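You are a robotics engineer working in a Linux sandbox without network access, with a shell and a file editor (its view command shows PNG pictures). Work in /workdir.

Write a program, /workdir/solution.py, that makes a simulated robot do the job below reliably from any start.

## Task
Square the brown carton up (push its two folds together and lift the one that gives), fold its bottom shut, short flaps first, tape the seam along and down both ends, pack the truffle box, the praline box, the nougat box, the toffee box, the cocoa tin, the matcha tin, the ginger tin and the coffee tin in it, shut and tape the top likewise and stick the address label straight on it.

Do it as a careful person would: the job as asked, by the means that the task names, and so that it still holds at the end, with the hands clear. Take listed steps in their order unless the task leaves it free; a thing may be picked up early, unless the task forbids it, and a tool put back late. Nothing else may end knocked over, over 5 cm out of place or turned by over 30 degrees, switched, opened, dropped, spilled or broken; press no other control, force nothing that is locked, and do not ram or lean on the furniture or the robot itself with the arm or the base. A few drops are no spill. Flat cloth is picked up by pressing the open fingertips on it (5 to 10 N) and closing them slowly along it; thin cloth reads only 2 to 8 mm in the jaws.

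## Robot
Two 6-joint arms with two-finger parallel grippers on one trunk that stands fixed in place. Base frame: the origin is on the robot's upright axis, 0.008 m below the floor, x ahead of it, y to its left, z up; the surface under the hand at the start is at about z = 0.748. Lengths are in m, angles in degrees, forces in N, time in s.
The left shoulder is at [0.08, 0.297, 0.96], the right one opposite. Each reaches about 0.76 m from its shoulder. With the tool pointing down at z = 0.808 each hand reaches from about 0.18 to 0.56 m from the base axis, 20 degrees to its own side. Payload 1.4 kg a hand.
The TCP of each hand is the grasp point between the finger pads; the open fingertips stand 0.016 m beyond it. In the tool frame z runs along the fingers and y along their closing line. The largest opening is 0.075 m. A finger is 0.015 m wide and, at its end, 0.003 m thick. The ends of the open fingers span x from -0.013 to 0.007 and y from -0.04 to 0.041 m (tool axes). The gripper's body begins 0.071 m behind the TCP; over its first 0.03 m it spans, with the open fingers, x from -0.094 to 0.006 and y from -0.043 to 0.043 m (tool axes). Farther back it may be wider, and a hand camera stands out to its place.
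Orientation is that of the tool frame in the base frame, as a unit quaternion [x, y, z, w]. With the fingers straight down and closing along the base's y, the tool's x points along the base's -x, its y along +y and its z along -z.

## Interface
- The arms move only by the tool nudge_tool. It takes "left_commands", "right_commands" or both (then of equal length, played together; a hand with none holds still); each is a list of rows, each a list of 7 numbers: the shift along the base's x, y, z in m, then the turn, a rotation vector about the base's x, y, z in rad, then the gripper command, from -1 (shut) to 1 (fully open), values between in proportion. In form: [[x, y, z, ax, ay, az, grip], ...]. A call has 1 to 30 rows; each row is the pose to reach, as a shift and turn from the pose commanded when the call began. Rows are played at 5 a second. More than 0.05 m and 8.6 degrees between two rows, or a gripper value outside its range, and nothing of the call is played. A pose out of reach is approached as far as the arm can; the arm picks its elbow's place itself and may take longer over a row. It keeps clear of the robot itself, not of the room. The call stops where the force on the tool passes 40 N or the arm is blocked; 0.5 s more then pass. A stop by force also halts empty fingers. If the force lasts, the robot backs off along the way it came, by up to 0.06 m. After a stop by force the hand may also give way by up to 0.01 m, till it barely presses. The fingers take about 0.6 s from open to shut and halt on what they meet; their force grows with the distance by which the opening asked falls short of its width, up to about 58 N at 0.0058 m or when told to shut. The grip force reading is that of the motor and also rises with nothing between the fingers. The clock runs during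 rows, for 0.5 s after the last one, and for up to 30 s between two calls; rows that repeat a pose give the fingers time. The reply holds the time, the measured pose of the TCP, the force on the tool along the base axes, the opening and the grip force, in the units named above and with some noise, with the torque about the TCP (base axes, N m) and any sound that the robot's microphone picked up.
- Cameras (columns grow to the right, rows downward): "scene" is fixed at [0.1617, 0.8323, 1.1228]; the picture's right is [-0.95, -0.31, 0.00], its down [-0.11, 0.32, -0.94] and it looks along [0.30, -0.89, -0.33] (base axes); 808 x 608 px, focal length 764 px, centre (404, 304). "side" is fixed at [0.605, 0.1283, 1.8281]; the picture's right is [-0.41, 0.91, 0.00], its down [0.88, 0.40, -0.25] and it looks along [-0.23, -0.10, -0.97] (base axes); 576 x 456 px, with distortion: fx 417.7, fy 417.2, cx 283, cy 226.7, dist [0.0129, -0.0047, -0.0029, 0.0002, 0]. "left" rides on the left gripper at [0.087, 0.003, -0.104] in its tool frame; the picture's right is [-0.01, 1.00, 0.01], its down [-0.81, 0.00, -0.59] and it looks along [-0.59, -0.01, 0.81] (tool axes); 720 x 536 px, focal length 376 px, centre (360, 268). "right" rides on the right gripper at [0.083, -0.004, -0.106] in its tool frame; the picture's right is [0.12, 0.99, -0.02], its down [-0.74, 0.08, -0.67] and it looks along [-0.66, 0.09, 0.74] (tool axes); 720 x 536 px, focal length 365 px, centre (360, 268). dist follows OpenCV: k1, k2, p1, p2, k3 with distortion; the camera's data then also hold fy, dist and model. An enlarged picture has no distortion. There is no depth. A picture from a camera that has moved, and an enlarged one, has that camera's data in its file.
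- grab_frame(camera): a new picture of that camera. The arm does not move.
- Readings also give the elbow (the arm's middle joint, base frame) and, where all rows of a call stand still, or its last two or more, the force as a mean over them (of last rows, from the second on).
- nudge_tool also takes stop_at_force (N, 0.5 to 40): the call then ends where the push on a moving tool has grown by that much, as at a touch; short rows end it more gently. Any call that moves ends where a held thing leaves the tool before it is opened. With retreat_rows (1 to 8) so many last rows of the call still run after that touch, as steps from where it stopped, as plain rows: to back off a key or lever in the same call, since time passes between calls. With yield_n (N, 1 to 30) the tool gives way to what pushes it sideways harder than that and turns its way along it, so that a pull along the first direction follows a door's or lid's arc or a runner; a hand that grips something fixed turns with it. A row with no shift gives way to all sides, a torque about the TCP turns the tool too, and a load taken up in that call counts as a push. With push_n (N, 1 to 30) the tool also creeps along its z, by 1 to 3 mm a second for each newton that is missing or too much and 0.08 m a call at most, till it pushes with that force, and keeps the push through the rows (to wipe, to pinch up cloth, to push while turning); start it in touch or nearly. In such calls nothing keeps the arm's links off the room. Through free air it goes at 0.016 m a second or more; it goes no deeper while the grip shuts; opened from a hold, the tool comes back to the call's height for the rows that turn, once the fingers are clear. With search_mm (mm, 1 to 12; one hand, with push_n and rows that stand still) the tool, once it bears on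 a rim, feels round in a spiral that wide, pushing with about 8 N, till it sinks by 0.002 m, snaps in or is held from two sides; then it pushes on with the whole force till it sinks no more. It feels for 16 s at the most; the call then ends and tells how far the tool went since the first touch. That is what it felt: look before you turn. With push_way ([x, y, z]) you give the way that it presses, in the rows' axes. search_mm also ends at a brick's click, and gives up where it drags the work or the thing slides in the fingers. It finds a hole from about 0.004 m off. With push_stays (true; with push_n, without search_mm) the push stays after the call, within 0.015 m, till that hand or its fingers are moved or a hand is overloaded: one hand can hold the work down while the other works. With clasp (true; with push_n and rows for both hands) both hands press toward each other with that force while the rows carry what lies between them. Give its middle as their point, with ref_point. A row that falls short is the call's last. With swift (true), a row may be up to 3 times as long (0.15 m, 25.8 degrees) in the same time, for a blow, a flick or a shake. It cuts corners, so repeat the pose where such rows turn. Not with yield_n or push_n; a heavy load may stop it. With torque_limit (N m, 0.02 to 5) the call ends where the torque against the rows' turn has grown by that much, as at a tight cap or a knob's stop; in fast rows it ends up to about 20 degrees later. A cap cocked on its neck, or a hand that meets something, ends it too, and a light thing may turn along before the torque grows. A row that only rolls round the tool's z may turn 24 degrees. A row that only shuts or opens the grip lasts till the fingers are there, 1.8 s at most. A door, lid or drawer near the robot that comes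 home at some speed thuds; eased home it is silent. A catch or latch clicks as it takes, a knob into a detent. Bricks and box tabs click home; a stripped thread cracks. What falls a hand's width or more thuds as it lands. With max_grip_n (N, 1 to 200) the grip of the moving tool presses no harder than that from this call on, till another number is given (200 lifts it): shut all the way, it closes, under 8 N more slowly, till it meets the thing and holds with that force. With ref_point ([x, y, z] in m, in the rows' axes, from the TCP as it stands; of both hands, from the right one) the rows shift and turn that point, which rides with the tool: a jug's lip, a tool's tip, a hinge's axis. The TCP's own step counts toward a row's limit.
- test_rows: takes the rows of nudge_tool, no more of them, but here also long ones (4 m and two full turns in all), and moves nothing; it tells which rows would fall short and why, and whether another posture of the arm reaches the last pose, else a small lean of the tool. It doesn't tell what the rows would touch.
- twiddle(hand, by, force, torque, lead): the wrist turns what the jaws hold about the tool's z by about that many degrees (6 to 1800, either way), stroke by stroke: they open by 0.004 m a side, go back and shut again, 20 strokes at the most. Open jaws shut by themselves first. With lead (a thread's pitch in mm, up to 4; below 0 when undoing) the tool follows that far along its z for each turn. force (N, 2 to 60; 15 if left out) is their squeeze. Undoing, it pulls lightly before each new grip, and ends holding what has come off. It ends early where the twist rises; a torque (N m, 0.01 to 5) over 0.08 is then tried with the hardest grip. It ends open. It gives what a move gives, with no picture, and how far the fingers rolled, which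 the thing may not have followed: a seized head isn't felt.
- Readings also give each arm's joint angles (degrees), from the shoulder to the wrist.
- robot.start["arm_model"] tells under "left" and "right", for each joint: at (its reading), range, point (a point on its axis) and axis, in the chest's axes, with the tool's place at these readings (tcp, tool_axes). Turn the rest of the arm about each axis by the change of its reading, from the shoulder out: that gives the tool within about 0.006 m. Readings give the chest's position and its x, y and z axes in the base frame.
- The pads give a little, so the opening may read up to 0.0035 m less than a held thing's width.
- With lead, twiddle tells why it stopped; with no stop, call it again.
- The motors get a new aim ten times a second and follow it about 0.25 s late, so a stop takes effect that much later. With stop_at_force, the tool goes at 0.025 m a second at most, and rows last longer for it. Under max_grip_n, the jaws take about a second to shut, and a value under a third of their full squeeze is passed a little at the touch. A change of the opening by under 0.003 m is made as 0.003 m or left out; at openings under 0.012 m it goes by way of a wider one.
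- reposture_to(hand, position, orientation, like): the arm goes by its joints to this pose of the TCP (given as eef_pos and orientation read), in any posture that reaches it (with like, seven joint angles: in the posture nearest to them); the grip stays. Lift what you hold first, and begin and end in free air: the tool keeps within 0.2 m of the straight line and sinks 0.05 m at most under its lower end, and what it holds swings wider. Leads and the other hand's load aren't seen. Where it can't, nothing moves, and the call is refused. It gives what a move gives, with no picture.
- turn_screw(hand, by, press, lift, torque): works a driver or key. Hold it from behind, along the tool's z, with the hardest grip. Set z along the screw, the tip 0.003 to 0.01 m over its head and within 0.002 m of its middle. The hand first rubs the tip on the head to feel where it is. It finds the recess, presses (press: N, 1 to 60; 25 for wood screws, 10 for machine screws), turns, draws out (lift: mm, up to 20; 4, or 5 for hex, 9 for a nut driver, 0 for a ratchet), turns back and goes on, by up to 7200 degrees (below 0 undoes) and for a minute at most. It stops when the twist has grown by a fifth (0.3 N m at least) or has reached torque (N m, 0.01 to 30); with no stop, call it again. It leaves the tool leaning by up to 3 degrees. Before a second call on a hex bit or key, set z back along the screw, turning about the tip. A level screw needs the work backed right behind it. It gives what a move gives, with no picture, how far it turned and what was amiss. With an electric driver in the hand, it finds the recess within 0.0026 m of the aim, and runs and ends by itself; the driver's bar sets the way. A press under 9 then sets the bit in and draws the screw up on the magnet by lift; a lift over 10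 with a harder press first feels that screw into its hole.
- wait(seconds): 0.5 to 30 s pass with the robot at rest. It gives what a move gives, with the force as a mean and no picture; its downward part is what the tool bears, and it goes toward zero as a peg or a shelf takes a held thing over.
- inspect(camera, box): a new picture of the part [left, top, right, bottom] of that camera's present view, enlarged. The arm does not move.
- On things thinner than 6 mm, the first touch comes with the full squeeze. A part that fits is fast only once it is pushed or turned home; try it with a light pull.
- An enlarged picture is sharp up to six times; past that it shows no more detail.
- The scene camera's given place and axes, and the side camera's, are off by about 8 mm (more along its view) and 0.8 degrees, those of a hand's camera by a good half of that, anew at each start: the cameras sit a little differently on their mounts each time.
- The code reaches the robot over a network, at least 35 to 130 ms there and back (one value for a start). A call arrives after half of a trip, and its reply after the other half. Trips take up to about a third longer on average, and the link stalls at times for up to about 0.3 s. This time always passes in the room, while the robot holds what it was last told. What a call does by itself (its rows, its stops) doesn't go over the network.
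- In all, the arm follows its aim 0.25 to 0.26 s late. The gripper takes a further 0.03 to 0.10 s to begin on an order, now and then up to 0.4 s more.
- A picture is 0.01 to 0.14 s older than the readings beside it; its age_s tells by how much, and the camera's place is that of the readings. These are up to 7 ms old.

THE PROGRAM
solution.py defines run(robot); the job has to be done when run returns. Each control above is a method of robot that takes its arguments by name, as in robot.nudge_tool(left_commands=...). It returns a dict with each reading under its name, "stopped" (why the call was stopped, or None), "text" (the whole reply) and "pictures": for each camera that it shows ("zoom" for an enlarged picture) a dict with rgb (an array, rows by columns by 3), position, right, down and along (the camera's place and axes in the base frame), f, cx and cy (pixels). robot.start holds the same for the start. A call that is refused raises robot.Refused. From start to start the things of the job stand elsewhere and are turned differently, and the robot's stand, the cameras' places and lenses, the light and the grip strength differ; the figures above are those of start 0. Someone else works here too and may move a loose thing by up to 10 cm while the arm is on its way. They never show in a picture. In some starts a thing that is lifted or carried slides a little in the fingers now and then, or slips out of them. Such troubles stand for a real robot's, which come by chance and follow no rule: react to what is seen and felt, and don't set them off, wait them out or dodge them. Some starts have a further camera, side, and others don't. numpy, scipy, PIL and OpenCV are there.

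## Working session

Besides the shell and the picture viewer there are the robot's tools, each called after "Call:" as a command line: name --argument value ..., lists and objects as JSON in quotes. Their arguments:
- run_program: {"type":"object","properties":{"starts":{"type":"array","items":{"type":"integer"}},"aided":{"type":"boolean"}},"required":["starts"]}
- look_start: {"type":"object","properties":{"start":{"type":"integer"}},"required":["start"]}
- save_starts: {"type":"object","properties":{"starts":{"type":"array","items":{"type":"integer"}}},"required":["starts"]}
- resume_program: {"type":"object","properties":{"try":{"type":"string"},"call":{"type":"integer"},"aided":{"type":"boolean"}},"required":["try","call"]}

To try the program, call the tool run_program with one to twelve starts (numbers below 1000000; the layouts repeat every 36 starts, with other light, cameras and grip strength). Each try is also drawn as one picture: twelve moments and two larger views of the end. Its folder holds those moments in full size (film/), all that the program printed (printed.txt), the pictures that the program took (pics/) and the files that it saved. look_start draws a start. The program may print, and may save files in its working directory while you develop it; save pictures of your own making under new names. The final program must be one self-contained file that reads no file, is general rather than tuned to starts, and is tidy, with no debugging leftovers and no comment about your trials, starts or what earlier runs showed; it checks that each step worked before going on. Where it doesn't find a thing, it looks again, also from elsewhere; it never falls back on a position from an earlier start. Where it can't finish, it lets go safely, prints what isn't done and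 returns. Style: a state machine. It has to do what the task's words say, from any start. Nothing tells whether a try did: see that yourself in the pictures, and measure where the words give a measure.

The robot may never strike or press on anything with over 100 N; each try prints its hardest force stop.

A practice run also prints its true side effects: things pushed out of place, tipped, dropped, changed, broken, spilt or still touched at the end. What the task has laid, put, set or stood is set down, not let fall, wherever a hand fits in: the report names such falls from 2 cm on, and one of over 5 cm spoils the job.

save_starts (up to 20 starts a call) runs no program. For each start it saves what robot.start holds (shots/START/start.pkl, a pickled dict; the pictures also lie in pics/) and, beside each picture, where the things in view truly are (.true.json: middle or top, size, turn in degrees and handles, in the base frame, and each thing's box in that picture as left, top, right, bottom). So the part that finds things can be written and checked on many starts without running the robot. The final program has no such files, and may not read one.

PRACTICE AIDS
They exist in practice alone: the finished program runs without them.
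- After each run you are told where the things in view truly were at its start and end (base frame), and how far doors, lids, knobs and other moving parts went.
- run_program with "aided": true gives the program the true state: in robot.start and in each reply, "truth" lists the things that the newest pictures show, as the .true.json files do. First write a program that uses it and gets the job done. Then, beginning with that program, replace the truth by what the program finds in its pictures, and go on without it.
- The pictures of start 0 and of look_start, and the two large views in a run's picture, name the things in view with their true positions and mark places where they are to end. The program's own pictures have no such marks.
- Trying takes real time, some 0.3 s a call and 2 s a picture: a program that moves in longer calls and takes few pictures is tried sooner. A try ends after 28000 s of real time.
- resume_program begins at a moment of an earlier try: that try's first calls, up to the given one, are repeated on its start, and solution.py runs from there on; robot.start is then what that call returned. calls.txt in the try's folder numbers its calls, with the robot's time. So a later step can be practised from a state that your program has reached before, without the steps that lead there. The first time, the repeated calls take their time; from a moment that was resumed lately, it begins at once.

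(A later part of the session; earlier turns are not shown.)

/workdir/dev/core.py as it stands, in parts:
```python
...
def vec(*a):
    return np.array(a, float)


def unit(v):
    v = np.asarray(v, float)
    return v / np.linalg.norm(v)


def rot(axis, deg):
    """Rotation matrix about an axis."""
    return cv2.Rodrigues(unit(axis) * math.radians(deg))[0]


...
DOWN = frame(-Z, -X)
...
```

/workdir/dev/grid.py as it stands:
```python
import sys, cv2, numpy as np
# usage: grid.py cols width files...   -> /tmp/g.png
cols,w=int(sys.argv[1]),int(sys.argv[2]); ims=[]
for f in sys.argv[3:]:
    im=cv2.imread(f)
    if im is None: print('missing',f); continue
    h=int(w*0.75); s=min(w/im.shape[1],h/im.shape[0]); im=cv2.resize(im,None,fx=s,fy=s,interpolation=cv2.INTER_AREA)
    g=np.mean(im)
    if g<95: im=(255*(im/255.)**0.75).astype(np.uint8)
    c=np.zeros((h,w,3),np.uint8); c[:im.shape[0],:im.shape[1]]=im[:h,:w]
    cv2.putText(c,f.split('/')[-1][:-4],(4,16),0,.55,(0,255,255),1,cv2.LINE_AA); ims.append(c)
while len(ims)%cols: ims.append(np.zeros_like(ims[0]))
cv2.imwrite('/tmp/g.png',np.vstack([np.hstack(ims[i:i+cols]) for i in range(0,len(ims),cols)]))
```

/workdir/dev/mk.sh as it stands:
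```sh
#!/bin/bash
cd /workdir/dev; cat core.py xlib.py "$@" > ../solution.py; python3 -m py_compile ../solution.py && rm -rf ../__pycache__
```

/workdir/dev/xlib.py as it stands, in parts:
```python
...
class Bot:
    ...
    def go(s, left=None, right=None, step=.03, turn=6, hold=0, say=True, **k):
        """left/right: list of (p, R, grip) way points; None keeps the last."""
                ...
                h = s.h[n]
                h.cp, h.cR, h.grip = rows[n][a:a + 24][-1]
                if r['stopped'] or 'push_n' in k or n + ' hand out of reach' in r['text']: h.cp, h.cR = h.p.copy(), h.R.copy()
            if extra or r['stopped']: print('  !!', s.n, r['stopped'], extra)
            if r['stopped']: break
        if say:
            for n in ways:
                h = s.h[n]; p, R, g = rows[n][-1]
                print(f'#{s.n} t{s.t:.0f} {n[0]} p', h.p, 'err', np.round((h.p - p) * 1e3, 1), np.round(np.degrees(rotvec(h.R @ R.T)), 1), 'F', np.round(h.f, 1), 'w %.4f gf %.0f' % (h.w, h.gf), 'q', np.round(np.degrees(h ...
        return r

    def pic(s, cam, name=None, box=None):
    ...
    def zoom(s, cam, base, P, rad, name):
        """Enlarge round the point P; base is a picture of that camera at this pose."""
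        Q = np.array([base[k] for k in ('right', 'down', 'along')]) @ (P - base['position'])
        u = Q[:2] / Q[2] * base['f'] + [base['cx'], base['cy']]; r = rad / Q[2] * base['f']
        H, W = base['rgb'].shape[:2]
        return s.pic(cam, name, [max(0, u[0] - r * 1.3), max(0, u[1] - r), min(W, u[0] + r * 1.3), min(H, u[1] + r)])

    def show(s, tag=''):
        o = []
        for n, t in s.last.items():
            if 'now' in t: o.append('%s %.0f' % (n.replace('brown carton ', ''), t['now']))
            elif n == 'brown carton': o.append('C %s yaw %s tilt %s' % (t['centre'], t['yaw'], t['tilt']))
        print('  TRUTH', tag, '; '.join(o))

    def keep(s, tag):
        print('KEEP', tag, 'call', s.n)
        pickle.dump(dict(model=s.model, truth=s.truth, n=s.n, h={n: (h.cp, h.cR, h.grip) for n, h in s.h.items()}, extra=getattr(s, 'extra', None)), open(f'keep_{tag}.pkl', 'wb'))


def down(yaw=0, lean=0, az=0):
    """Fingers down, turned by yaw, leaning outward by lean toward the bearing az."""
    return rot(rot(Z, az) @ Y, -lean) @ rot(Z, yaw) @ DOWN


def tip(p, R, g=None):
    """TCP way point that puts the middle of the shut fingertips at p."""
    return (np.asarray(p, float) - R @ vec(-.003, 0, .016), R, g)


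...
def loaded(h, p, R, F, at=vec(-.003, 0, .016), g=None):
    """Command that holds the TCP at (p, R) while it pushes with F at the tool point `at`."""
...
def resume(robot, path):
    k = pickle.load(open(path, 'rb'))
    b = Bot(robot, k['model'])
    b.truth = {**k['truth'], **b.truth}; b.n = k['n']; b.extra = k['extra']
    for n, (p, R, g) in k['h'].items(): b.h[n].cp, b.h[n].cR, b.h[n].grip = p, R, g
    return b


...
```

Call:
resume_program --try "runs/005_start0" --call 16 --aided true

```text
start 0: the program ran to its end; ended at 42 s after 16 calls; force stops 0; side effects: order carton is still touched; order carton right is still touched; order carton left is still touched; picture: runs/006_start0/film.png
truly, at the start (base frame, m): brown carton middle [0.387, 0.045, 0.749], turned -89.0 degrees; truffle box middle [0.423, 0.257, 0.766], turned -152.0 degrees; brown carton inside top [0.343, 0.044, 0.831], turned -89.0 degrees; praline box middle [0.328, 0.382, 0.766], turned 79.0 degrees; nougat box middle [0.602, 0.26, 0.766], turned 83.0 degrees; toffee box middle [0.51, 0.197, 0.766], turned -107.0 degrees; cocoa tin middle [0.322, 0.272, 0.766], turned 84.0 degrees; matcha tin middle [0.476, 0.336, 0.766], turned -6.0 degrees; ginger tin middle [0.392, 0.38, 0.766], turned 173.0 degrees; coffee tin middle [0.311, 0.206, 0.766], turned 79.0 degrees; address label middle [0.366, -0.559, 0.823], turned -68.0 degrees; brown carton back bottom flap middle [0.3, -0.117, 0.759], turned to 0.0 degrees (shut 90.0, open 0.0); brown carton front bottom flap middle [0.296, 0.043, 0.749], turned to 0.0 degrees (shut 90.0, open 0.0); brown carton left bottom flap middle [0.299, 0.078, 0.756], turned to 0.0 degrees (shut 90.0, open 0.0); brown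 carton back wall middle [0.391, -0.115, 0.759], turned to 178.0 degrees (shut 90.0, open 0.0); brown carton left wall middle [0.387, 0.08, 0.756], turned to 2.0 degrees (shut 90.0, open 0.0)
truly, at the end (base frame, m): brown carton middle [0.384, 0.044, 0.749], turned -90.0 degrees; truffle box middle [0.423, 0.257, 0.766], turned -152.0 degrees; brown carton inside top [0.339, 0.043, 0.831], turned -90.0 degrees; praline box middle [0.328, 0.382, 0.766], turned 79.0 degrees; nougat box middle [0.602, 0.26, 0.766], turned 83.0 degrees; toffee box middle [0.51, 0.197, 0.766], turned -107.0 degrees; cocoa tin middle [0.322, 0.272, 0.766], turned 84.0 degrees; matcha tin middle [0.476, 0.336, 0.766], turned -6.0 degrees; ginger tin middle [0.392, 0.38, 0.766], turned 173.0 degrees; coffee tin middle [0.311, 0.206, 0.766], turned 79.0 degrees; address label middle [0.366, -0.559, 0.823], turned -68.0 degrees; brown carton right wall middle [0.385, -0.151, 0.752], turned to 2.0 degrees (shut 90.0, open 0.0); brown carton left wall middle [0.384, 0.079, 0.756], turned to 2.0 degrees (shut 90.0, open 0.0); brown carton left bottom flap middle [0.296, 0.078, 0.756], turned to 0.0 degrees (shut 90.0, open 0.0); brown carton back wall middle [0.385, -0.116, 0.759], turned to 178.0 degrees (shut 90.0, open 0.0); brown carton right bottom flap middle [0.298, -0.152, 0.752], turned to -0.0 degrees (shut 90.0, open 0.0)
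truly, parts that move: brown carton back bottom flap turns from 90 (shut) to 0 (open) degrees: 0 at the start, 0 to 0 on the way, 0 at the end; brown carton front bottom flap turns from 90 (shut) to 0 (open) degrees: 0 at the start, 0 to 0 on the way, 0 at the end; brown carton left bottom flap turns from 90 (shut) to 0 (open) degrees: 0 at the start, 0 to 0 on the way, 0 at the end; brown carton back wall turns from 90 (shut) to 0 (open) degrees: 178 at the start, 178 to 178 on the way, 178 at the end; brown carton left wall turns from 90 (shut) to 0 (open) degrees: 2 at the start, 2 to 2 on the way, 2 at the end; brown carton left top flap turns from 90 (shut) to 0 (open) degrees: 0 at the start, 0 to 0 on the way, 0 at the end; brown carton right wall turns from 90 (shut) to 0 (open) degrees: 2 at the start, 2 to 2 on the way, 2 at the end; brown carton right bottom flap turns from 90 (shut) to 0 (open) degrees: -0 at the start, -0 to -0 on the way, -0 at the end
  0  39 108  32  66   0]
   dq [  6.45  -0.34  -1.4   -8.09 -25.64   6.17] tau [ 8.84 -0.95 -2.95 -1.86 -4.13  1.02] K [ 79. 161. 121.  13.   9.   9.]
   dq [  6.52   0.18   0.18   0.31 -27.5    6.83] tau [ 8.98  0.   -0.26 -0.17 -4.46  1.1 ] K [ 79.   0. -83. -31.   9.   9.]
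  TRUTH 30 C [0.389, 0.041, 0.75] yaw -90.0 tilt 0; right wall 2; left wall 2; left bottom flap 0; back wall 178
  !! 27 stopped in row 5 (right hand): the arm was blocked (hand on something outside); the commanded pose is now the measured one ['stops so far: 1', 'stopped in row 5 (right hand): the arm was blocked (hand on something outside); the commanded pose is now the measured one']
#27 t34 l p [0.3847 0.1611 0.7624] err [ 11.5 120.5 -67.4] [33.2 -2.2  6.6] F [0.8 1.8 3.6] w 0.0000 gf 42 q [ 12  39 108  28  70  12]
#27 t34 r p [ 0.3879 -0.2392  0.7639] err [  26.  -121.8  -62.1] [-34.2  -9.2   0. ] F [ 1.7 -1.7  2.9] w 0.0000 gf 42 q [  1  38 108  32  70  -2]
   dq [0. 0. 0. 0. 0. 0.] tau [ 0.71  1.3   0.78  0.05 -0.08  0.03] K [ 7.0558e+08  1.3019e+09  7.8149e+08  5.0596e+07 -8.1441e+07  2.7152e+07]
   dq [0. 0. 0. 0. 0. 0.] tau [ 0.65  1.31  1.18  0.36 -0.13  0.07] K [ 6.5079e+08  1.3134e+09  1.1849e+09  3.6166e+08 -1.3075e+08  7.0446e+07]
  TRUTH 34 C [0.389, 0.04, 0.749] yaw -90.0 tilt 0; right wall 2; left wall 2; left bottom flap 0; back wall 178
  !! 29 None ['stops so far: 1']
  !! 30 stopped in row 4 (right hand): the arm was blocked (hand on something outside); the commanded pose is now the measured one ['stops so far: 2', 'stopped in row 4 (right hand): the arm was blocked (hand on something outside); the commanded pose is now the measured one']
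#30 t42 l p [0.3748 0.1646 0.7648] err [  4.8 132.6 -73.4] [35.6 -0.8  6.5] F [0.6 0.5 0. ] w 0.0000 gf 43 q [ 12  39 108  31  69  11]
#30 t42 r p [ 0.3816 -0.2366  0.7639] err [  22.6 -127.5  -69.7] [-35.2  -8.7   0. ] F [ 0.9 -0.8  0.8] w 0.0000 gf 43 q [  0  39 108  34  68  -2]
   dq [0. 0. 0. 0. 0. 0.] tau [ 0.25  0.12  0.22  0.14 -0.17  0.02] K [ 2.4864e+08  1.1950e+08  2.1893e+08  1.3514e+08 -1.7136e+08  2.3498e+07]
   dq [0. 0. 0. 0. 0. 0.] tau [ 0.29  0.47  0.52  0.22 -0.16  0.06] K [ 2.9434e+08  4.6616e+08  5.1751e+08  2.1609e+08 -1.5650e+08  5.7036e+07]
  TRUTH 37 C [0.384, 0.044, 0.749] yaw -90.0 tilt 0; right wall 2; left wall 2; left bottom flap 0; back wall 178; right bottom flap -0
  TRUTH  C [0.384, 0.044, 0.749] yaw -90.0 tilt 0; right wall 2; left wall 2; left bottom flap 0; back wall 178; right bottom flap -0
```

```bash
cd /workdir/dev && cat > e4.py <<'E'

def run(robot):
    b=Bot(robot)
    sc=robot.start['pictures']['scene']
    P=vec(.30,.36,.95); d=P-sc['position']; d[2]=0; d=unit(d)
    az=math.degrees(math.atan2(d[1],d[0]))
    b.go(right=[(vec(.3,-.3,.96),DOWN,1)])
    b.zoom('scene',sc,vec(.387,.16,.752),.035,'fold')
    b.go(left=[(P,down(az),-1)],hold=3)
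    b.zoom('scene',sc,P+vec(0,0,.05),.085,'front_shut')
    b.go(left=[(P,down(az),1)],hold=3)
    b.zoom('scene',sc,P+vec(0,0,.05),.085,'front_open')
    b.zoom('scene',sc,P+vec(0,0,.0),.04,'tips')
    b.go(left=[(P,down(az+90),1)],hold=3)
    b.zoom('scene',sc,P+vec(0,0,.06),.10,'side')
    b.zoom('scene',sc,P+vec(0,0,.0),.04,'tips_side')
E
./mk.sh e4.py
```

```text
(no output)
```

Call:
run_program --starts '[0]' --aided true

```text
start 0: the program ran to its end; ended at 15 s after 10 calls; force stops 0; side effects: none; picture: runs/007_start0/film.png
truly, at the start (base frame, m): brown carton middle [0.387, 0.045, 0.749], turned -89.0 degrees; truffle box middle [0.423, 0.257, 0.766], turned -152.0 degrees; brown carton inside top [0.343, 0.044, 0.831], turned -89.0 degrees; praline box middle [0.328, 0.382, 0.766], turned 79.0 degrees; nougat box middle [0.602, 0.26, 0.766], turned 83.0 degrees; toffee box middle [0.51, 0.197, 0.766], turned -107.0 degrees; cocoa tin middle [0.322, 0.272, 0.766], turned 84.0 degrees; matcha tin middle [0.476, 0.336, 0.766], turned -6.0 degrees; ginger tin middle [0.392, 0.38, 0.766], turned 173.0 degrees; coffee tin middle [0.311, 0.206, 0.766], turned 79.0 degrees; address label middle [0.366, -0.559, 0.823], turned -68.0 degrees; brown carton back bottom flap middle [0.3, -0.117, 0.759], turned to 0.0 degrees (shut 90.0, open 0.0); brown carton front bottom flap middle [0.296, 0.043, 0.749], turned to 0.0 degrees (shut 90.0, open 0.0); brown carton left bottom flap middle [0.299, 0.078, 0.756], turned to 0.0 degrees (shut 90.0, open 0.0); brown carton back wall middle [0.391, -0.115, 0.759], turned to 178.0 degrees (shut 90.0, open 0.0); brown carton left wall middle [0.387, 0.08, 0.756], turned to 2.0 degrees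 (shut 90.0, open 0.0)
truly, at the end (base frame, m): brown carton middle [0.387, 0.045, 0.749], turned -89.0 degrees; truffle box middle [0.423, 0.257, 0.766], turned -152.0 degrees; brown carton inside top [0.343, 0.044, 0.831], turned -89.0 degrees; praline box middle [0.328, 0.382, 0.766], turned 79.0 degrees; nougat box middle [0.602, 0.26, 0.766], turned 83.0 degrees; toffee box middle [0.51, 0.197, 0.766], turned -107.0 degrees; cocoa tin middle [0.322, 0.272, 0.766], turned 84.0 degrees; matcha tin middle [0.476, 0.336, 0.766], turned -6.0 degrees; ginger tin middle [0.392, 0.38, 0.766], turned 173.0 degrees; coffee tin middle [0.311, 0.206, 0.766], turned 79.0 degrees; address label middle [0.366, -0.559, 0.823], turned -68.0 degrees; red tape gun middle [0.37, -0.36, 0.777], turned -11.0 degrees; brown carton right bottom flap middle [0.305, -0.152, 0.752], turned to -0.0 degrees (shut 90.0, open 0.0); brown carton back bottom flap middle [0.3, -0.117, 0.759], turned to 0.0 degrees (shut 90.0, open 0.0); brown carton right wall middle [0.392, -0.15, 0.752], turned to 2.0 degrees (shut 90.0, open 0.0); brown carton back wall middle [0.391, -0.115, 0.759], turned to 178.0 degrees (shut 90.0, open 0.0)
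truly, parts that move: brown carton back bottom flap turns from 90 (shut) to 0 (open) degrees: 0 at the start, 0 to 0 on the way, 0 at the end; brown carton front bottom flap turns from 90 (shut) to 0 (open) degrees: 0 at the start, 0 to 0 on the way, 0 at the end; brown carton left bottom flap turns from 90 (shut) to 0 (open) degrees: 0 at the start, 0 to 0 on the way, 0 at the end; brown carton back wall turns from 90 (shut) to 0 (open) degrees: 178 at the start, 178 to 178 on the way, 178 at the end; brown carton left wall turns from 90 (shut) to 0 (open) degrees: 2 at the start, 2 to 2 on the way, 2 at the end; brown carton back top flap turns from 90 (shut) to 0 (open) degrees: 0 at the start, 0 to 0 on the way, 0 at the end; brown carton right bottom flap turns from 90 (shut) to 0 (open) degrees: -0 at the start, -0 to -0 on the way, -0 at the end; brown carton right wall turns from 90 (shut) to 0 (open) degrees: 2 at the start, 2 to 2 on the way, 2 at the end
#1 t3 r p [ 0.2982 -0.3001  0.9591] err [-1.8 -0.1 -0.9] [-0.2  0.3 -0.3] F [-1.5  1.4  0. ] w 0.0749 gf 0 q [  0   3 107  71  90   0]
#3 t7 l p [0.2999 0.3588 0.95  ] err [-0.1 -1.2  0. ] [ 0.1 -0.1  0.1] F [ 2.  -0.5  1. ] w 0.0000 gf 42 q [ -4  -4 115  69  90 -77]
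#5 t9 l p [0.2998 0.3588 0.95  ] err [-0.2 -1.2  0. ] [0.2 0.  0.2] F [-0.  -0.7 -0.2] w 0.0749 gf 0 q [ -4  -4 115  69  90 -77]
#8 t14 l p [0.2997 0.3594 0.9494] err [-0.3 -0.6 -0.6] [ 0.2  0.1 -0.3] F [-0.9 -0.6  0.1] w 0.0749 gf 0 q [-14   5 107  69  90   2]
```

```bash
cd /workdir/runs/007_start0 && python3 ../../dev/grid.py 3 600 fold.png front_shut.png front_open.png tips.png side.png tips_side.png; python3 -c "
import pickle
for r in pickle.load(open('log.pkl','rb')): print(r['name'],r['f'],r['cx'],r['cy'])"
```

```text
fold 6833.5 430.8 -661.6
front_shut 1801.1 343.9 478.4
front_open 1801.1 343.9 478.4
tips 3971.6 274.1 317.0
side 1528.5 352.0 482.0
tips_side 3971.6 274.1 317.0
```

View /tmp/g.png

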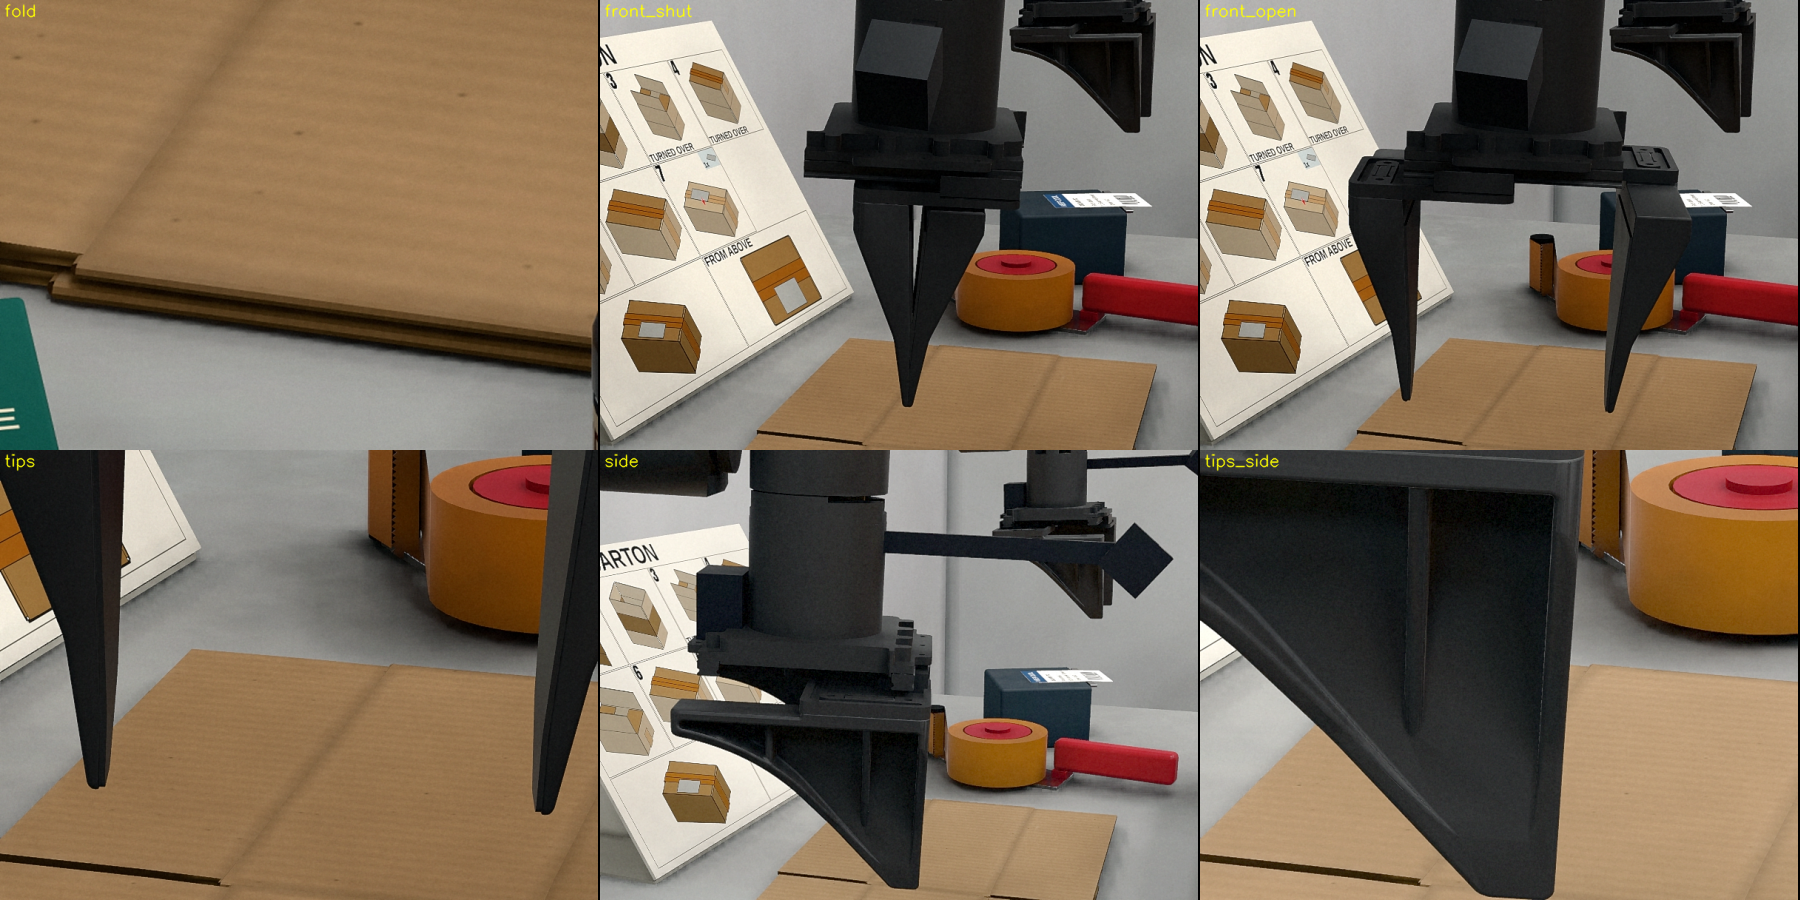

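```bash
cd /workdir/dev && cat > e5.py <<'E'

def run(robot):
    b=resume(robot,'/workdir/runs/005_start0/keep_push.pkl')
    x=.387
    RL=rot(X,-24)@DOWN; RR=rot(X,24)@DOWN
    zl,zr=.7622,.7632
    for hl,hr in ((.0015,.004),(.0015,.006),(.0015,.008),(.0015,.0095),(.003,.008),(.003,.006)):
        pl=vec(x,.170,zl+hl); pr=vec(x,-.245,zr+hr)
        b.go(left=[(pl,RL)],right=[(pr,RR)],hold=1,say=False)
        cl,cr=pl.copy(),pr.copy()
        for i in range(3):
            cl[2]+=pl[2]-b.L.p[2]; cr[2]+=pr[2]-b.Rh.p[2]
            b.go(left=[(cl,RL)],right=[(cr,RR)],hold=1,say=False)
        print('heights',hl,hr,b.L.p[2]-zl,b.Rh.p[2]-zr)
        cl[1]=.162; cr[1]=-.238
        b.go(left=[(cl,RL)],right=[(cr,RR)],hold=1,step=.003,say=False)
        for F in (4,12,24):
            b.go(left=[loaded(b.L,cl,RL,(0,-F,0))],right=[loaded(b.Rh,cr,RR,(0,F,0))],hold=3,step=.005,turn=2,say=F>4)
        b.pic('scene',f'b{hl}_{hr}'); b.show()
        if b.truth['brown carton left wall']['now']>5: break
    b.pic('side','c'); b.show()
E
./mk.sh e5.py
```

```text
(no output)
```

Call:
resume_program --try "runs/005_start0" --call 16 --aided true

```text
start 0: the program ran to its end; ended at 105 s after 55 calls; force stops 0; side effects: order carton is still touched; order carton right is still touched; order carton left is still touched; picture: runs/008_start0/film.png
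truly, at the start (base frame, m): brown carton middle [0.387, 0.045, 0.749], turned -89.0 degrees; truffle box middle [0.423, 0.257, 0.766], turned -152.0 degrees; brown carton inside top [0.343, 0.044, 0.831], turned -89.0 degrees; praline box middle [0.328, 0.382, 0.766], turned 79.0 degrees; nougat box middle [0.602, 0.26, 0.766], turned 83.0 degrees; toffee box middle [0.51, 0.197, 0.766], turned -107.0 degrees; cocoa tin middle [0.322, 0.272, 0.766], turned 84.0 degrees; matcha tin middle [0.476, 0.336, 0.766], turned -6.0 degrees; ginger tin middle [0.392, 0.38, 0.766], turned 173.0 degrees; coffee tin middle [0.311, 0.206, 0.766], turned 79.0 degrees; address label middle [0.366, -0.559, 0.823], turned -68.0 degrees; brown carton back bottom flap middle [0.3, -0.117, 0.759], turned to 0.0 degrees (shut 90.0, open 0.0); brown carton front bottom flap middle [0.296, 0.043, 0.749], turned to 0.0 degrees (shut 90.0, open 0.0); brown carton left bottom flap middle [0.299, 0.078, 0.756], turned to 0.0 degrees (shut 90.0, open 0.0); brown carton back wall middle [0.391, -0.115, 0.759], turned to 178.0 degrees (shut 90.0, open 0.0); brown carton left wall middle [0.387, 0.08, 0.756], turned to 2.0 degrees (shut 90.0, open 0.0)
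truly, at the end (base frame, m): brown carton middle [0.385, 0.042, 0.75], turned -90.0 degrees; truffle box middle [0.423, 0.257, 0.766], turned -152.0 degrees; brown carton inside top [0.34, 0.042, 0.831], turned -90.0 degrees; praline box middle [0.328, 0.382, 0.766], turned 79.0 degrees; nougat box middle [0.602, 0.26, 0.766], turned 83.0 degrees; toffee box middle [0.51, 0.197, 0.766], turned -107.0 degrees; cocoa tin middle [0.322, 0.272, 0.766], turned 84.0 degrees; matcha tin middle [0.476, 0.336, 0.766], turned -6.0 degrees; ginger tin middle [0.392, 0.38, 0.766], turned 173.0 degrees; coffee tin middle [0.311, 0.206, 0.766], turned 79.0 degrees; address label middle [0.366, -0.559, 0.823], turned -68.0 degrees; brown carton left wall middle [0.385, 0.077, 0.756], turned to 2.0 degrees (shut 90.0, open 0.0); brown carton right wall middle [0.385, -0.153, 0.752], turned to 2.0 degrees (shut 90.0, open 0.0); red tape gun middle [0.37, -0.36, 0.777], turned -11.0 degrees; brown carton left top flap middle [0.472, 0.078, 0.757], turned to 0.0 degrees (shut 90.0, open 0.0); brown carton back wall middle [0.385, -0.118, 0.759], turned to 178.0 degrees (shut 90.0, open 0.0)
truly, parts that move: brown carton back bottom flap turns from 90 (shut) to 0 (open) degrees: 0 at the start, 0 to 0 on the way, 0 at the end; brown carton front bottom flap turns from 90 (shut) to 0 (open) degrees: 0 at the start, 0 to 0 on the way, 0 at the end; brown carton left bottom flap turns from 90 (shut) to 0 (open) degrees: 0 at the start, 0 to 0 on the way, 0 at the end; brown carton back wall turns from 90 (shut) to 0 (open) degrees: 178 at the start, 177.3 to 178 on the way, 178 at the end; brown carton left wall turns from 90 (shut) to 0 (open) degrees: 2 at the start, 2 to 2.7 on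 the way, 2 at the end; brown carton right wall turns from 90 (shut) to 0 (open) degrees: 2 at the start, 2 to 2.7 on the way, 2 at the end; brown carton right bottom flap turns from 90 (shut) to 0 (open) degrees: -0 at the start, -0 to -0 on the way, -0 at the end; brown carton left top flap turns from 90 (shut) to 0 (open) degrees: 0 at the start, 0 to 0 on the way, 0 at the end
00 gf 42 q [  0  39 107  35  65  -1]
  TRUTH  C [0.392, 0.042, 0.749] yaw -90.0 tilt 0; left wall 2; right wall 2; left bottom flap 0; right bottom flap -0
heights 0.0015 0.0095 0.0010999999999999899 0.009099999999999997
#50 t72 l p [0.3873 0.1605 0.7649] err [ -0.9  45.9 -18.8] [10.9  0.3  1.8] F [-1.  11.8  0.9] w 0.0000 gf 43 q [ 11  40 108  28  66  12]
#50 t72 r p [ 0.3856 -0.2361  0.7743] err [  4.3 -44.7 -17.8] [-11.2  -1.4  -0.5] F [  0.2 -11.3  -0.2] w 0.0000 gf 42 q [ -1  38 107  35  66  -1]
#51 t75 l p [0.3868 0.1579 0.7658] err [  3.6  86.1 -44.9] [21.7 -0.3  4.4] F [-0.2 22.3  0.5] w 0.0000 gf 42 q [ 11  40 108  28  65  12]
#51 t75 r p [ 0.3853 -0.2326  0.7757] err [ 12.8 -82.9 -39.8] [-21.7  -4.2  -0.9] F [ -2.  -21.6   0.8] w 0.0000 gf 43 q [  0  38 107  35  65  -1]
  TRUTH  C [0.39, 0.042, 0.749] yaw -90.0 tilt 0; left wall 3; right wall 3; left bottom flap 0; back wall 177
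heights 0.003 0.008 0.0028000000000000247 0.008000000000000007
#59 t86 l p [0.3863 0.1609 0.768 ] err [ -1.8  46.3 -21. ] [11.2  0.7  1.8] F [-2.5 13.   0.2] w 0.0000 gf 43 q [ 11  39 107  29  66  12]
#59 t86 r p [ 0.3874 -0.2358  0.7706] err [  6.1 -44.4 -16.9] [-11.1  -1.6  -0.3] F [  1.8 -12.6  -0.3] w 0.0000 gf 42 q [ -1  39 107  34  66  -1]
#60 t90 l p [0.3859 0.1584 0.7696] err [  2.9  86.5 -46.3] [21.9  0.1  4.3] F [-2.7 22.5 -0.2] w 0.0000 gf 42 q [ 11  39 107  29  65  12]
#60 t90 r p [ 0.3867 -0.2328  0.7714] err [ 14.2 -83.1 -39.5] [-21.7  -4.6  -0.7] F [  0.1 -22.2  -0.2] w 0.0000 gf 42 q [  0  39 108  34  65  -1]
  TRUTH  C [0.386, 0.042, 0.751] yaw -90.0 tilt 1; left wall 2; right wall 2; back wall 178; left bottom flap 0
heights 0.003 0.006 0.0030999999999999917 0.006000000000000005
#68 t101 l p [0.3871 0.1612 0.7654] err [ -1.1  46.6 -19.5] [11.1  0.3  1.9] F [ 1.  11.6 -0.9] w 0.0000 gf 43 q [ 11  40 108  28  66  12]
#68 t101 r p [ 0.3862 -0.2357  0.769 ] err [  4.9 -44.3 -17.1] [-11.   -1.6  -0.3] F [  0.2 -10.9  -0.4] w 0.0000 gf 42 q [ -1  39 108  34  66  -1]
#69 t104 l p [0.3871 0.1584 0.7665] err [  3.9  86.6 -45.4] [21.8 -0.4  4.4] F [ 1.4 22.9 -0.8] w 0.0000 gf 42 q [ 11  40 108  28  66  12]
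#69 t104 r p [ 0.386  -0.2324  0.7698] err [ 13.5 -82.7 -39.7] [-21.7  -4.2  -0.8] F [ -2.5 -22.2   0.1] w 0.0000 gf 43 q [  0  39 107  34  65  -1]
  TRUTH  C [0.385, 0.042, 0.75] yaw -90.0 tilt 0; left wall 2; right wall 2; left top flap 0; back wall 178
  TRUTH  C [0.385, 0.042, 0.75] yaw -90.0 tilt 0; left wall 2; right wall 2; left top flap 0; back wall 178
```

```bash
cd /workdir/dev && cat > e6.py <<'E'

def run(robot):
    b=resume(robot,'/workdir/runs/005_start0/keep_push.pkl')
    x=.387
    RL=rot(X,-24)@DOWN; RR=rot(X,24)@DOWN
    zl,zr=.7622,.7632
    hl,hr=.0015,.0085
    pl=vec(x,.170,zl+hl); pr=vec(x,-.245,zr+hr)
    b.go(left=[(pl,RL)],right=[(pr,RR)],hold=1,say=False)
    cl,cr=pl.copy(),pr.copy()
    for i in range(3):
        cl[2]+=pl[2]-b.L.p[2]; cr[2]+=pr[2]-b.Rh.p[2]
        b.go(left=[(cl,RL)],right=[(cr,RR)],hold=1,say=False)
    print('heights',hl,hr,b.L.p[2]-zl,b.Rh.p[2]-zr)
    cl[1]=.162; cr[1]=-.238
    b.go(left=[(cl,RL)],right=[(cr,RR)],hold=1,step=.003,say=False)
    b.go(left=[loaded(b.L,cl,RL,(0,-6,0))],right=[loaded(b.Rh,cr,RR,(0,6,0))],hold=1,step=.005,turn=2)
    b.keep('touch')
    cr[2]+=.025
    for F in (6,9,12,15,18,21,24,27):
        b.go(left=[loaded(b.L,cl,RL,(0,-F,0))],right=[loaded(b.Rh,cr,RR,(0,F,0))],hold=3,step=.005,turn=2)
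        b.pic('scene',f'b{F}'); b.show(F)
        if b.truth['brown carton left wall']['now']>25: break
    b.pic('side','c'); b.show()
E
./mk.sh e6.py
```

```text
(no output)
```

Call:
resume_program --try "runs/005_start0" --call 16 --aided true

```text
start 0: the program ran to its end; ended at 44 s after 23 calls; force stops 0; side effects: order carton is still touched; order carton back is still touched; order carton left is still touched; picture: runs/009_start0/film.png
truly, at the start (base frame, m): brown carton middle [0.387, 0.045, 0.749], turned -89.0 degrees; truffle box middle [0.423, 0.257, 0.766], turned -152.0 degrees; brown carton inside top [0.343, 0.044, 0.831], turned -89.0 degrees; praline box middle [0.328, 0.382, 0.766], turned 79.0 degrees; nougat box middle [0.602, 0.26, 0.766], turned 83.0 degrees; toffee box middle [0.51, 0.197, 0.766], turned -107.0 degrees; cocoa tin middle [0.322, 0.272, 0.766], turned 84.0 degrees; matcha tin middle [0.476, 0.336, 0.766], turned -6.0 degrees; ginger tin middle [0.392, 0.38, 0.766], turned 173.0 degrees; coffee tin middle [0.311, 0.206, 0.766], turned 79.0 degrees; address label middle [0.366, -0.559, 0.823], turned -68.0 degrees; brown carton back bottom flap middle [0.3, -0.117, 0.759], turned to 0.0 degrees (shut 90.0, open 0.0); brown carton front bottom flap middle [0.296, 0.043, 0.749], turned to 0.0 degrees (shut 90.0, open 0.0); brown carton left bottom flap middle [0.299, 0.078, 0.756], turned to 0.0 degrees (shut 90.0, open 0.0); brown carton back wall middle [0.391, -0.115, 0.759], turned to 178.0 degrees (shut 90.0, open 0.0); brown carton left wall middle [0.387, 0.08, 0.756], turned to 2.0 degrees (shut 90.0, open 0.0)
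truly, at the end (base frame, m): brown carton middle [0.39, 0.041, 0.749], turned -90.0 degrees; truffle box middle [0.423, 0.257, 0.766], turned -152.0 degrees; brown carton inside top [0.345, 0.041, 0.831], turned -90.0 degrees; praline box middle [0.328, 0.382, 0.766], turned 79.0 degrees; nougat box middle [0.602, 0.26, 0.766], turned 83.0 degrees; toffee box middle [0.51, 0.197, 0.766], turned -107.0 degrees; cocoa tin middle [0.322, 0.272, 0.766], turned 84.0 degrees; matcha tin middle [0.476, 0.336, 0.766], turned -6.0 degrees; ginger tin middle [0.392, 0.38, 0.766], turned 173.0 degrees; coffee tin middle [0.311, 0.206, 0.766], turned 79.0 degrees; address label middle [0.366, -0.559, 0.823], turned -68.0 degrees; brown carton left wall middle [0.389, 0.079, 0.774], turned to 15.0 degrees (shut 90.0, open 0.0); brown carton right wall middle [0.39, -0.152, 0.77], turned to 15.0 degrees (shut 90.0, open 0.0); brown carton left bottom flap middle [0.302, 0.079, 0.774], turned to 0.0 degrees (shut 90.0, open 0.0); brown carton right bottom flap middle [0.303, -0.152, 0.77], turned to -0.0 degrees (shut 90.0, open 0.0); brown carton back wall middle [0.39, -0.113, 0.795], turned to 165.0 degrees (shut 90.0, open 0.0)
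truly, parts that move: brown carton back bottom flap turns from 90 (shut) to 0 (open) degrees: 0 at the start, 0 to 0 on the way, 0 at the end; brown carton front bottom flap turns from 90 (shut) to 0 (open) degrees: 0 at the start, 0 to 0 on the way, 0 at the end; brown carton left bottom flap turns from 90 (shut) to 0 (open) degrees: 0 at the start, 0 to 0 on the way, 0 at the end; brown carton back wall turns from 90 (shut) to 0 (open) degrees: 178 at the start, 165 to 178 on the way, 165 at the end; brown carton left wall turns from 90 (shut) to 0 (open) degrees: 2 at the start, 2 to 15 on the way, 15 at the end; brown carton right wall turns from 90 (shut) to 0 (open) degrees: 2 at the start, 2 to 15 on the way, 15 at the end; brown carton right bottom flap turns from 90 (shut) to 0 (open) degrees: -0 at the start, -0 to -0 on the way, -0 at the end; brown carton left top flap turns from 90 (shut) to 0 (open) degrees: 0 at the start, 0 to 0 on the way, 0 at the end
err [  2.2 -42.2 -17.4] [-10.6  -1.1  -0.3] F [ -1.5 -10.4  -0.5] w 0.0000 gf 43 q [  0  35 106  40  65  -1]
  TRUTH 12 C [0.388, 0.041, 0.749] yaw -89.0 tilt 0; left wall 11; right wall 11; left bottom flap 0; right bottom flap -0; left top flap 0
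#29 t34 l p [0.3864 0.1597 0.7636] err [ -1.2  56.3 -26.1] [13.8  0.5  2.5] F [ 0.1 14.3 -0.4] w 0.0000 gf 42 q [ 11  40 108  28  66  12]
#29 t34 r p [ 0.3833 -0.2328  0.8004] err [  3.9 -52.3 -21.2] [-13.3  -1.4  -0.3] F [ -1.  -13.6   0.8] w 0.0000 gf 42 q [  0  35 106  40  65  -1]
  TRUTH 15 C [0.388, 0.041, 0.749] yaw -89.0 tilt 0; left wall 12; right wall 12; left bottom flap 0; right bottom flap -0; left top flap 0
#31 t36 l p [0.3857 0.1588 0.7635] err [ -0.8  66.3 -32.8] [16.4  0.5  3.2] F [ 1.  17.4  0.2] w 0.0000 gf 42 q [ 11  40 108  28  66  12]
#31 t36 r p [ 0.3839 -0.2318  0.8018] err [  6.6 -61.9 -25.5] [-15.8  -2.2  -0.5] F [  1.4 -17.8   1.2] w 0.0000 gf 42 q [  0  35 106  40  65  -1]
  TRUTH 18 C [0.388, 0.041, 0.749] yaw -89.0 tilt 0; left wall 12; right wall 12; left bottom flap 0; right bottom flap -0; back wall 168
#33 t39 l p [0.3854 0.1582 0.7637] err [  0.3  76.2 -39.5] [19.1  0.2  3.8] F [ 0.7 20.2 -0.3] w 0.0000 gf 42 q [ 11  40 108  28  66  12]
#33 t39 r p [ 0.3838 -0.2305  0.8044] err [  8.8 -70.9 -28.9] [-18.1  -3.   -0.8] F [  0.  -19.4   2.4] w 0.0000 gf 42 q [  0  34 106  41  64  -1]
  TRUTH 21 C [0.389, 0.041, 0.749] yaw -89.0 tilt 0; left wall 13; right wall 14; left bottom flap 0; right bottom flap -0; back wall 166
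#35 t41 l p [0.3856 0.1577 0.764 ] err [  2.4  85.9 -46.4] [21.9  0.2  4.4] F [-3.1 22.8  0.1] w 0.0000 gf 42 q [ 11  40 108  28  65  12]
#35 t41 r p [ 0.3834 -0.2296  0.8051] err [ 10.8 -79.9 -34.6] [-20.7  -3.7  -0.7] F [  1.1 -22.9   3.3] w 0.0000 gf 43 q [  0  34 106  41  64  -1]
  TRUTH 24 C [0.389, 0.041, 0.749] yaw -90.0 tilt 0; left wall 14; right wall 14; left bottom flap 0; right bottom flap -0; back wall 166
#37 t43 l p [0.386  0.1569 0.764 ] err [  5.   94.8 -53.9] [24.6 -0.4  5.3] F [-1.3 26.  -0.3] w 0.0000 gf 43 q [ 11  40 108  28  65  12]
#37 t43 r p [ 0.3826 -0.2279  0.8085] err [ 12.5 -87.8 -37.8] [-23.   -4.6  -1.1] F [ -0.7 -25.6   4.1] w 0.0000 gf 43 q [  0  34 106  41  64  -1]
  TRUTH 27 C [0.39, 0.041, 0.749] yaw -90.0 tilt 0; left wall 15; right wall 15; left bottom flap 0; right bottom flap -0; back wall 165
  TRUTH  C [0.39, 0.041, 0.749] yaw -90.0 tilt 0; left wall 15; right wall 15; left bottom flap 0; right bottom flap -0; back wall 165
```

```bash
cd /workdir/runs; cat $(ls -d * | tail -1)/printed.txt | cut -c1-130
```

```text
heights 0.0015 0.0085 0.0016000000000000458 0.008299999999999974
#22 t25 l p [0.3869 0.1625 0.7631] err [-1.5 24.7 -9. ] [5.7 0.5 0.9] F [-1.9  5.7  0.2] w 0.0000 gf 43 q [ 11  40 108  28  66  12
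#22 t25 r p [ 0.3861 -0.2379  0.7733] err [  1.5 -23.7  -8.4] [-5.8 -0.5 -0.3] F [ 0.7 -6.  -0.7] w 0.0000 gf 42 q [ -1  38 107  3
KEEP touch call 22
#23 t28 l p [0.3869 0.1625 0.7631] err [-1.5 24.7 -9. ] [5.7 0.5 0.9] F [-1.4  5.6  0.3] w 0.0000 gf 43 q [ 11  40 108  28  66  12
#23 t28 r p [ 0.3836 -0.2372  0.7954] err [ -1.  -23.  -11.3] [-5.7 -0.2 -0.3] F [-0.3 -5.  -1.6] w 0.0000 gf 42 q [ -1  35 107  3
  TRUTH 6 C [0.388, 0.042, 0.756] yaw -89.0 tilt 3; left wall 2; right wall 2; right bottom flap -0; left bottom flap 0
#25 t30 l p [0.3871 0.1615 0.7631] err [ -1.4  35.4 -14.5] [8.4 0.4 1.3] F [ 1.2  9.  -0.5] w 0.0000 gf 43 q [ 11  40 108  28  66 
#25 t30 r p [ 0.3838 -0.2359  0.7967] err [  0.8 -33.2 -14.6] [-8.3 -0.7 -0.3] F [ 0.  -8.2 -0.1] w 0.0000 gf 43 q [ -1  35 107  3
  TRUTH 9 C [0.388, 0.042, 0.756] yaw -89.0 tilt 3; left wall 2; right wall 2; right bottom flap -0; left bottom flap 0; left top 
#27 t32 l p [0.387  0.1604 0.7635] err [ -1.2  45.8 -19.9] [11.   0.4  1.8] F [-1.5 11.2 -0.3] w 0.0000 gf 43 q [ 11  40 108  28  
#27 t32 r p [ 0.3835 -0.2337  0.7988] err [  2.2 -42.2 -17.4] [-10.6  -1.1  -0.3] F [ -1.5 -10.4  -0.5] w 0.0000 gf 43 q [  0  35 
  TRUTH 12 C [0.388, 0.041, 0.749] yaw -89.0 tilt 0; left wall 11; right wall 11; left bottom flap 0; right bottom flap -0; left t
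#29 t34 l p [0.3864 0.1597 0.7636] err [ -1.2  56.3 -26.1] [13.8  0.5  2.5] F [ 0.1 14.3 -0.4] w 0.0000 gf 42 q [ 11  40 108  28  
#29 t34 r p [ 0.3833 -0.2328  0.8004] err [  3.9 -52.3 -21.2] [-13.3  -1.4  -0.3] F [ -1.  -13.6   0.8] w 0.0000 gf 42 q [  0  35 
  TRUTH 15 C [0.388, 0.041, 0.749] yaw -89.0 tilt 0; left wall 12; right wall 12; left bottom flap 0; right bottom flap -0; left t
#31 t36 l p [0.3857 0.1588 0.7635] err [ -0.8  66.3 -32.8] [16.4  0.5  3.2] F [ 1.  17.4  0.2] w 0.0000 gf 42 q [ 11  40 108  28  
#31 t36 r p [ 0.3839 -0.2318  0.8018] err [  6.6 -61.9 -25.5] [-15.8  -2.2  -0.5] F [  1.4 -17.8   1.2] w 0.0000 gf 42 q [  0  35 
  TRUTH 18 C [0.388, 0.041, 0.749] yaw -89.0 tilt 0; left wall 12; right wall 12; left bottom flap 0; right bottom flap -0; back w
#33 t39 l p [0.3854 0.1582 0.7637] err [  0.3  76.2 -39.5] [19.1  0.2  3.8] F [ 0.7 20.2 -0.3] w 0.0000 gf 42 q [ 11  40 108  28  
#33 t39 r p [ 0.3838 -0.2305  0.8044] err [  8.8 -70.9 -28.9] [-18.1  -3.   -0.8] F [  0.  -19.4   2.4] w 0.0000 gf 42 q [  0  34 
  TRUTH 21 C [0.389, 0.041, 0.749] yaw -89.0 tilt 0; left wall 13; right wall 14; left bottom flap 0; right bottom flap -0; back w
#35 t41 l p [0.3856 0.1577 0.764 ] err [  2.4  85.9 -46.4] [21.9  0.2  4.4] F [-3.1 22.8  0.1] w 0.0000 gf 42 q [ 11  40 108  28  
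#35 t41 r p [ 0.3834 -0.2296  0.8051] err [ 10.8 -79.9 -34.6] [-20.7  -3.7  -0.7] F [  1.1 -22.9   3.3] w 0.0000 gf 43 q [  0  34 
  TRUTH 24 C [0.389, 0.041, 0.749] yaw -90.0 tilt 0; left wall 14; right wall 14; left bottom flap 0; right bottom flap -0; back w
#37 t43 l p [0.386  0.1569 0.764 ] err [  5.   94.8 -53.9] [24.6 -0.4  5.3] F [-1.3 26.  -0.3] w 0.0000 gf 43 q [ 11  40 108  28  
#37 t43 r p [ 0.3826 -0.2279  0.8085] err [ 12.5 -87.8 -37.8] [-23.   -4.6  -1.1] F [ -0.7 -25.6   4.1] w 0.0000 gf 43 q [  0  34 
  TRUTH 27 C [0.39, 0.041, 0.749] yaw -90.0 tilt 0; left wall 15; right wall 15; left bottom flap 0; right bottom flap -0; back wa
  TRUTH  C [0.39, 0.041, 0.749] yaw -90.0 tilt 0; left wall 15; right wall 15; left bottom flap 0; right bottom flap -0; back wall
```

```bash
cd /workdir/dev && sed -i "s/print(f'#{s.n} t{s.t:.0f} {n\[0\]} p', h.p, 'err', np.round((h.p - p) \* 1e3, 1), np.round(np.degrees(rotvec(h.R @ R.T)), 1), 'F', np.round(h.f, 1), 'w %.4f gf %.0f' % (h.w, h.gf), 'q', np.round(np.degrees(h.q)).astype(int))/print(f'#{s.n} {n[0]}', h.p, 'e', np.round((h.p - p) * 1e3).astype(int), 'F', np.round(h.f, 1), 'w%.1f' % (h.w * 1e3))/" xlib.py && cat > e7.py <<'E'

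def run(robot):
    b=resume(robot,'/workdir/runs/009_start0/keep_touch.pkl')
    x=.387; zt=.748
    RL=rot(X,-24)@DOWN; RR=rot(X,24)@DOWN
    cl=b.L.p+vec(0,-.001,0); cr=b.Rh.p.copy()
    def arc(a): return cr+vec(0,.16*(math.cos(.035)-math.cos(math.radians(a))),.16*(math.sin(math.radians(a))-.035))
    b.go(left=[loaded(b.L,cl,RL,(0,-16,0))],right=[loaded(b.Rh,cr,RR,(0,16,0))],step=.01,turn=3,say=False)
    for a,F in ((15,16),(30,6),(45,4),(60,3),(75,2),(90,1.5)):
        R2=rot(X,-24-10*min(1,max(0,a-30)/45))@DOWN
        c2=tip(cl+RL@vec(-.003,0,.016),R2)[0]
        b.go(left=[loaded(b.L,c2,R2,(0,-F,0))],right=[loaded(b.Rh,arc(a)-vec(0,0,.01*max(0,a-45)/45),RR,(0,F,0))],hold=1,step=.008,turn=2,say=a>50)
        b.pic('scene',f'b{a}'); b.show(a)
    b.keep('sq')
    p=b.Rh.p.copy()
    for over in (0,.03,.06):
        b.go(right=[(p+vec(0,over+.005,-.01),RR)],step=.008,hold=2)
        b.pic('scene',f'o{over}'); b.show('over')
        b.go(right=[(p+vec(0,-.10,-.01),RR)],step=.008,hold=5,say=False)
        b.pic('scene',f'r{over}'); b.show('released')
E
./mk.sh e7.py
```

```text
(no output)
```

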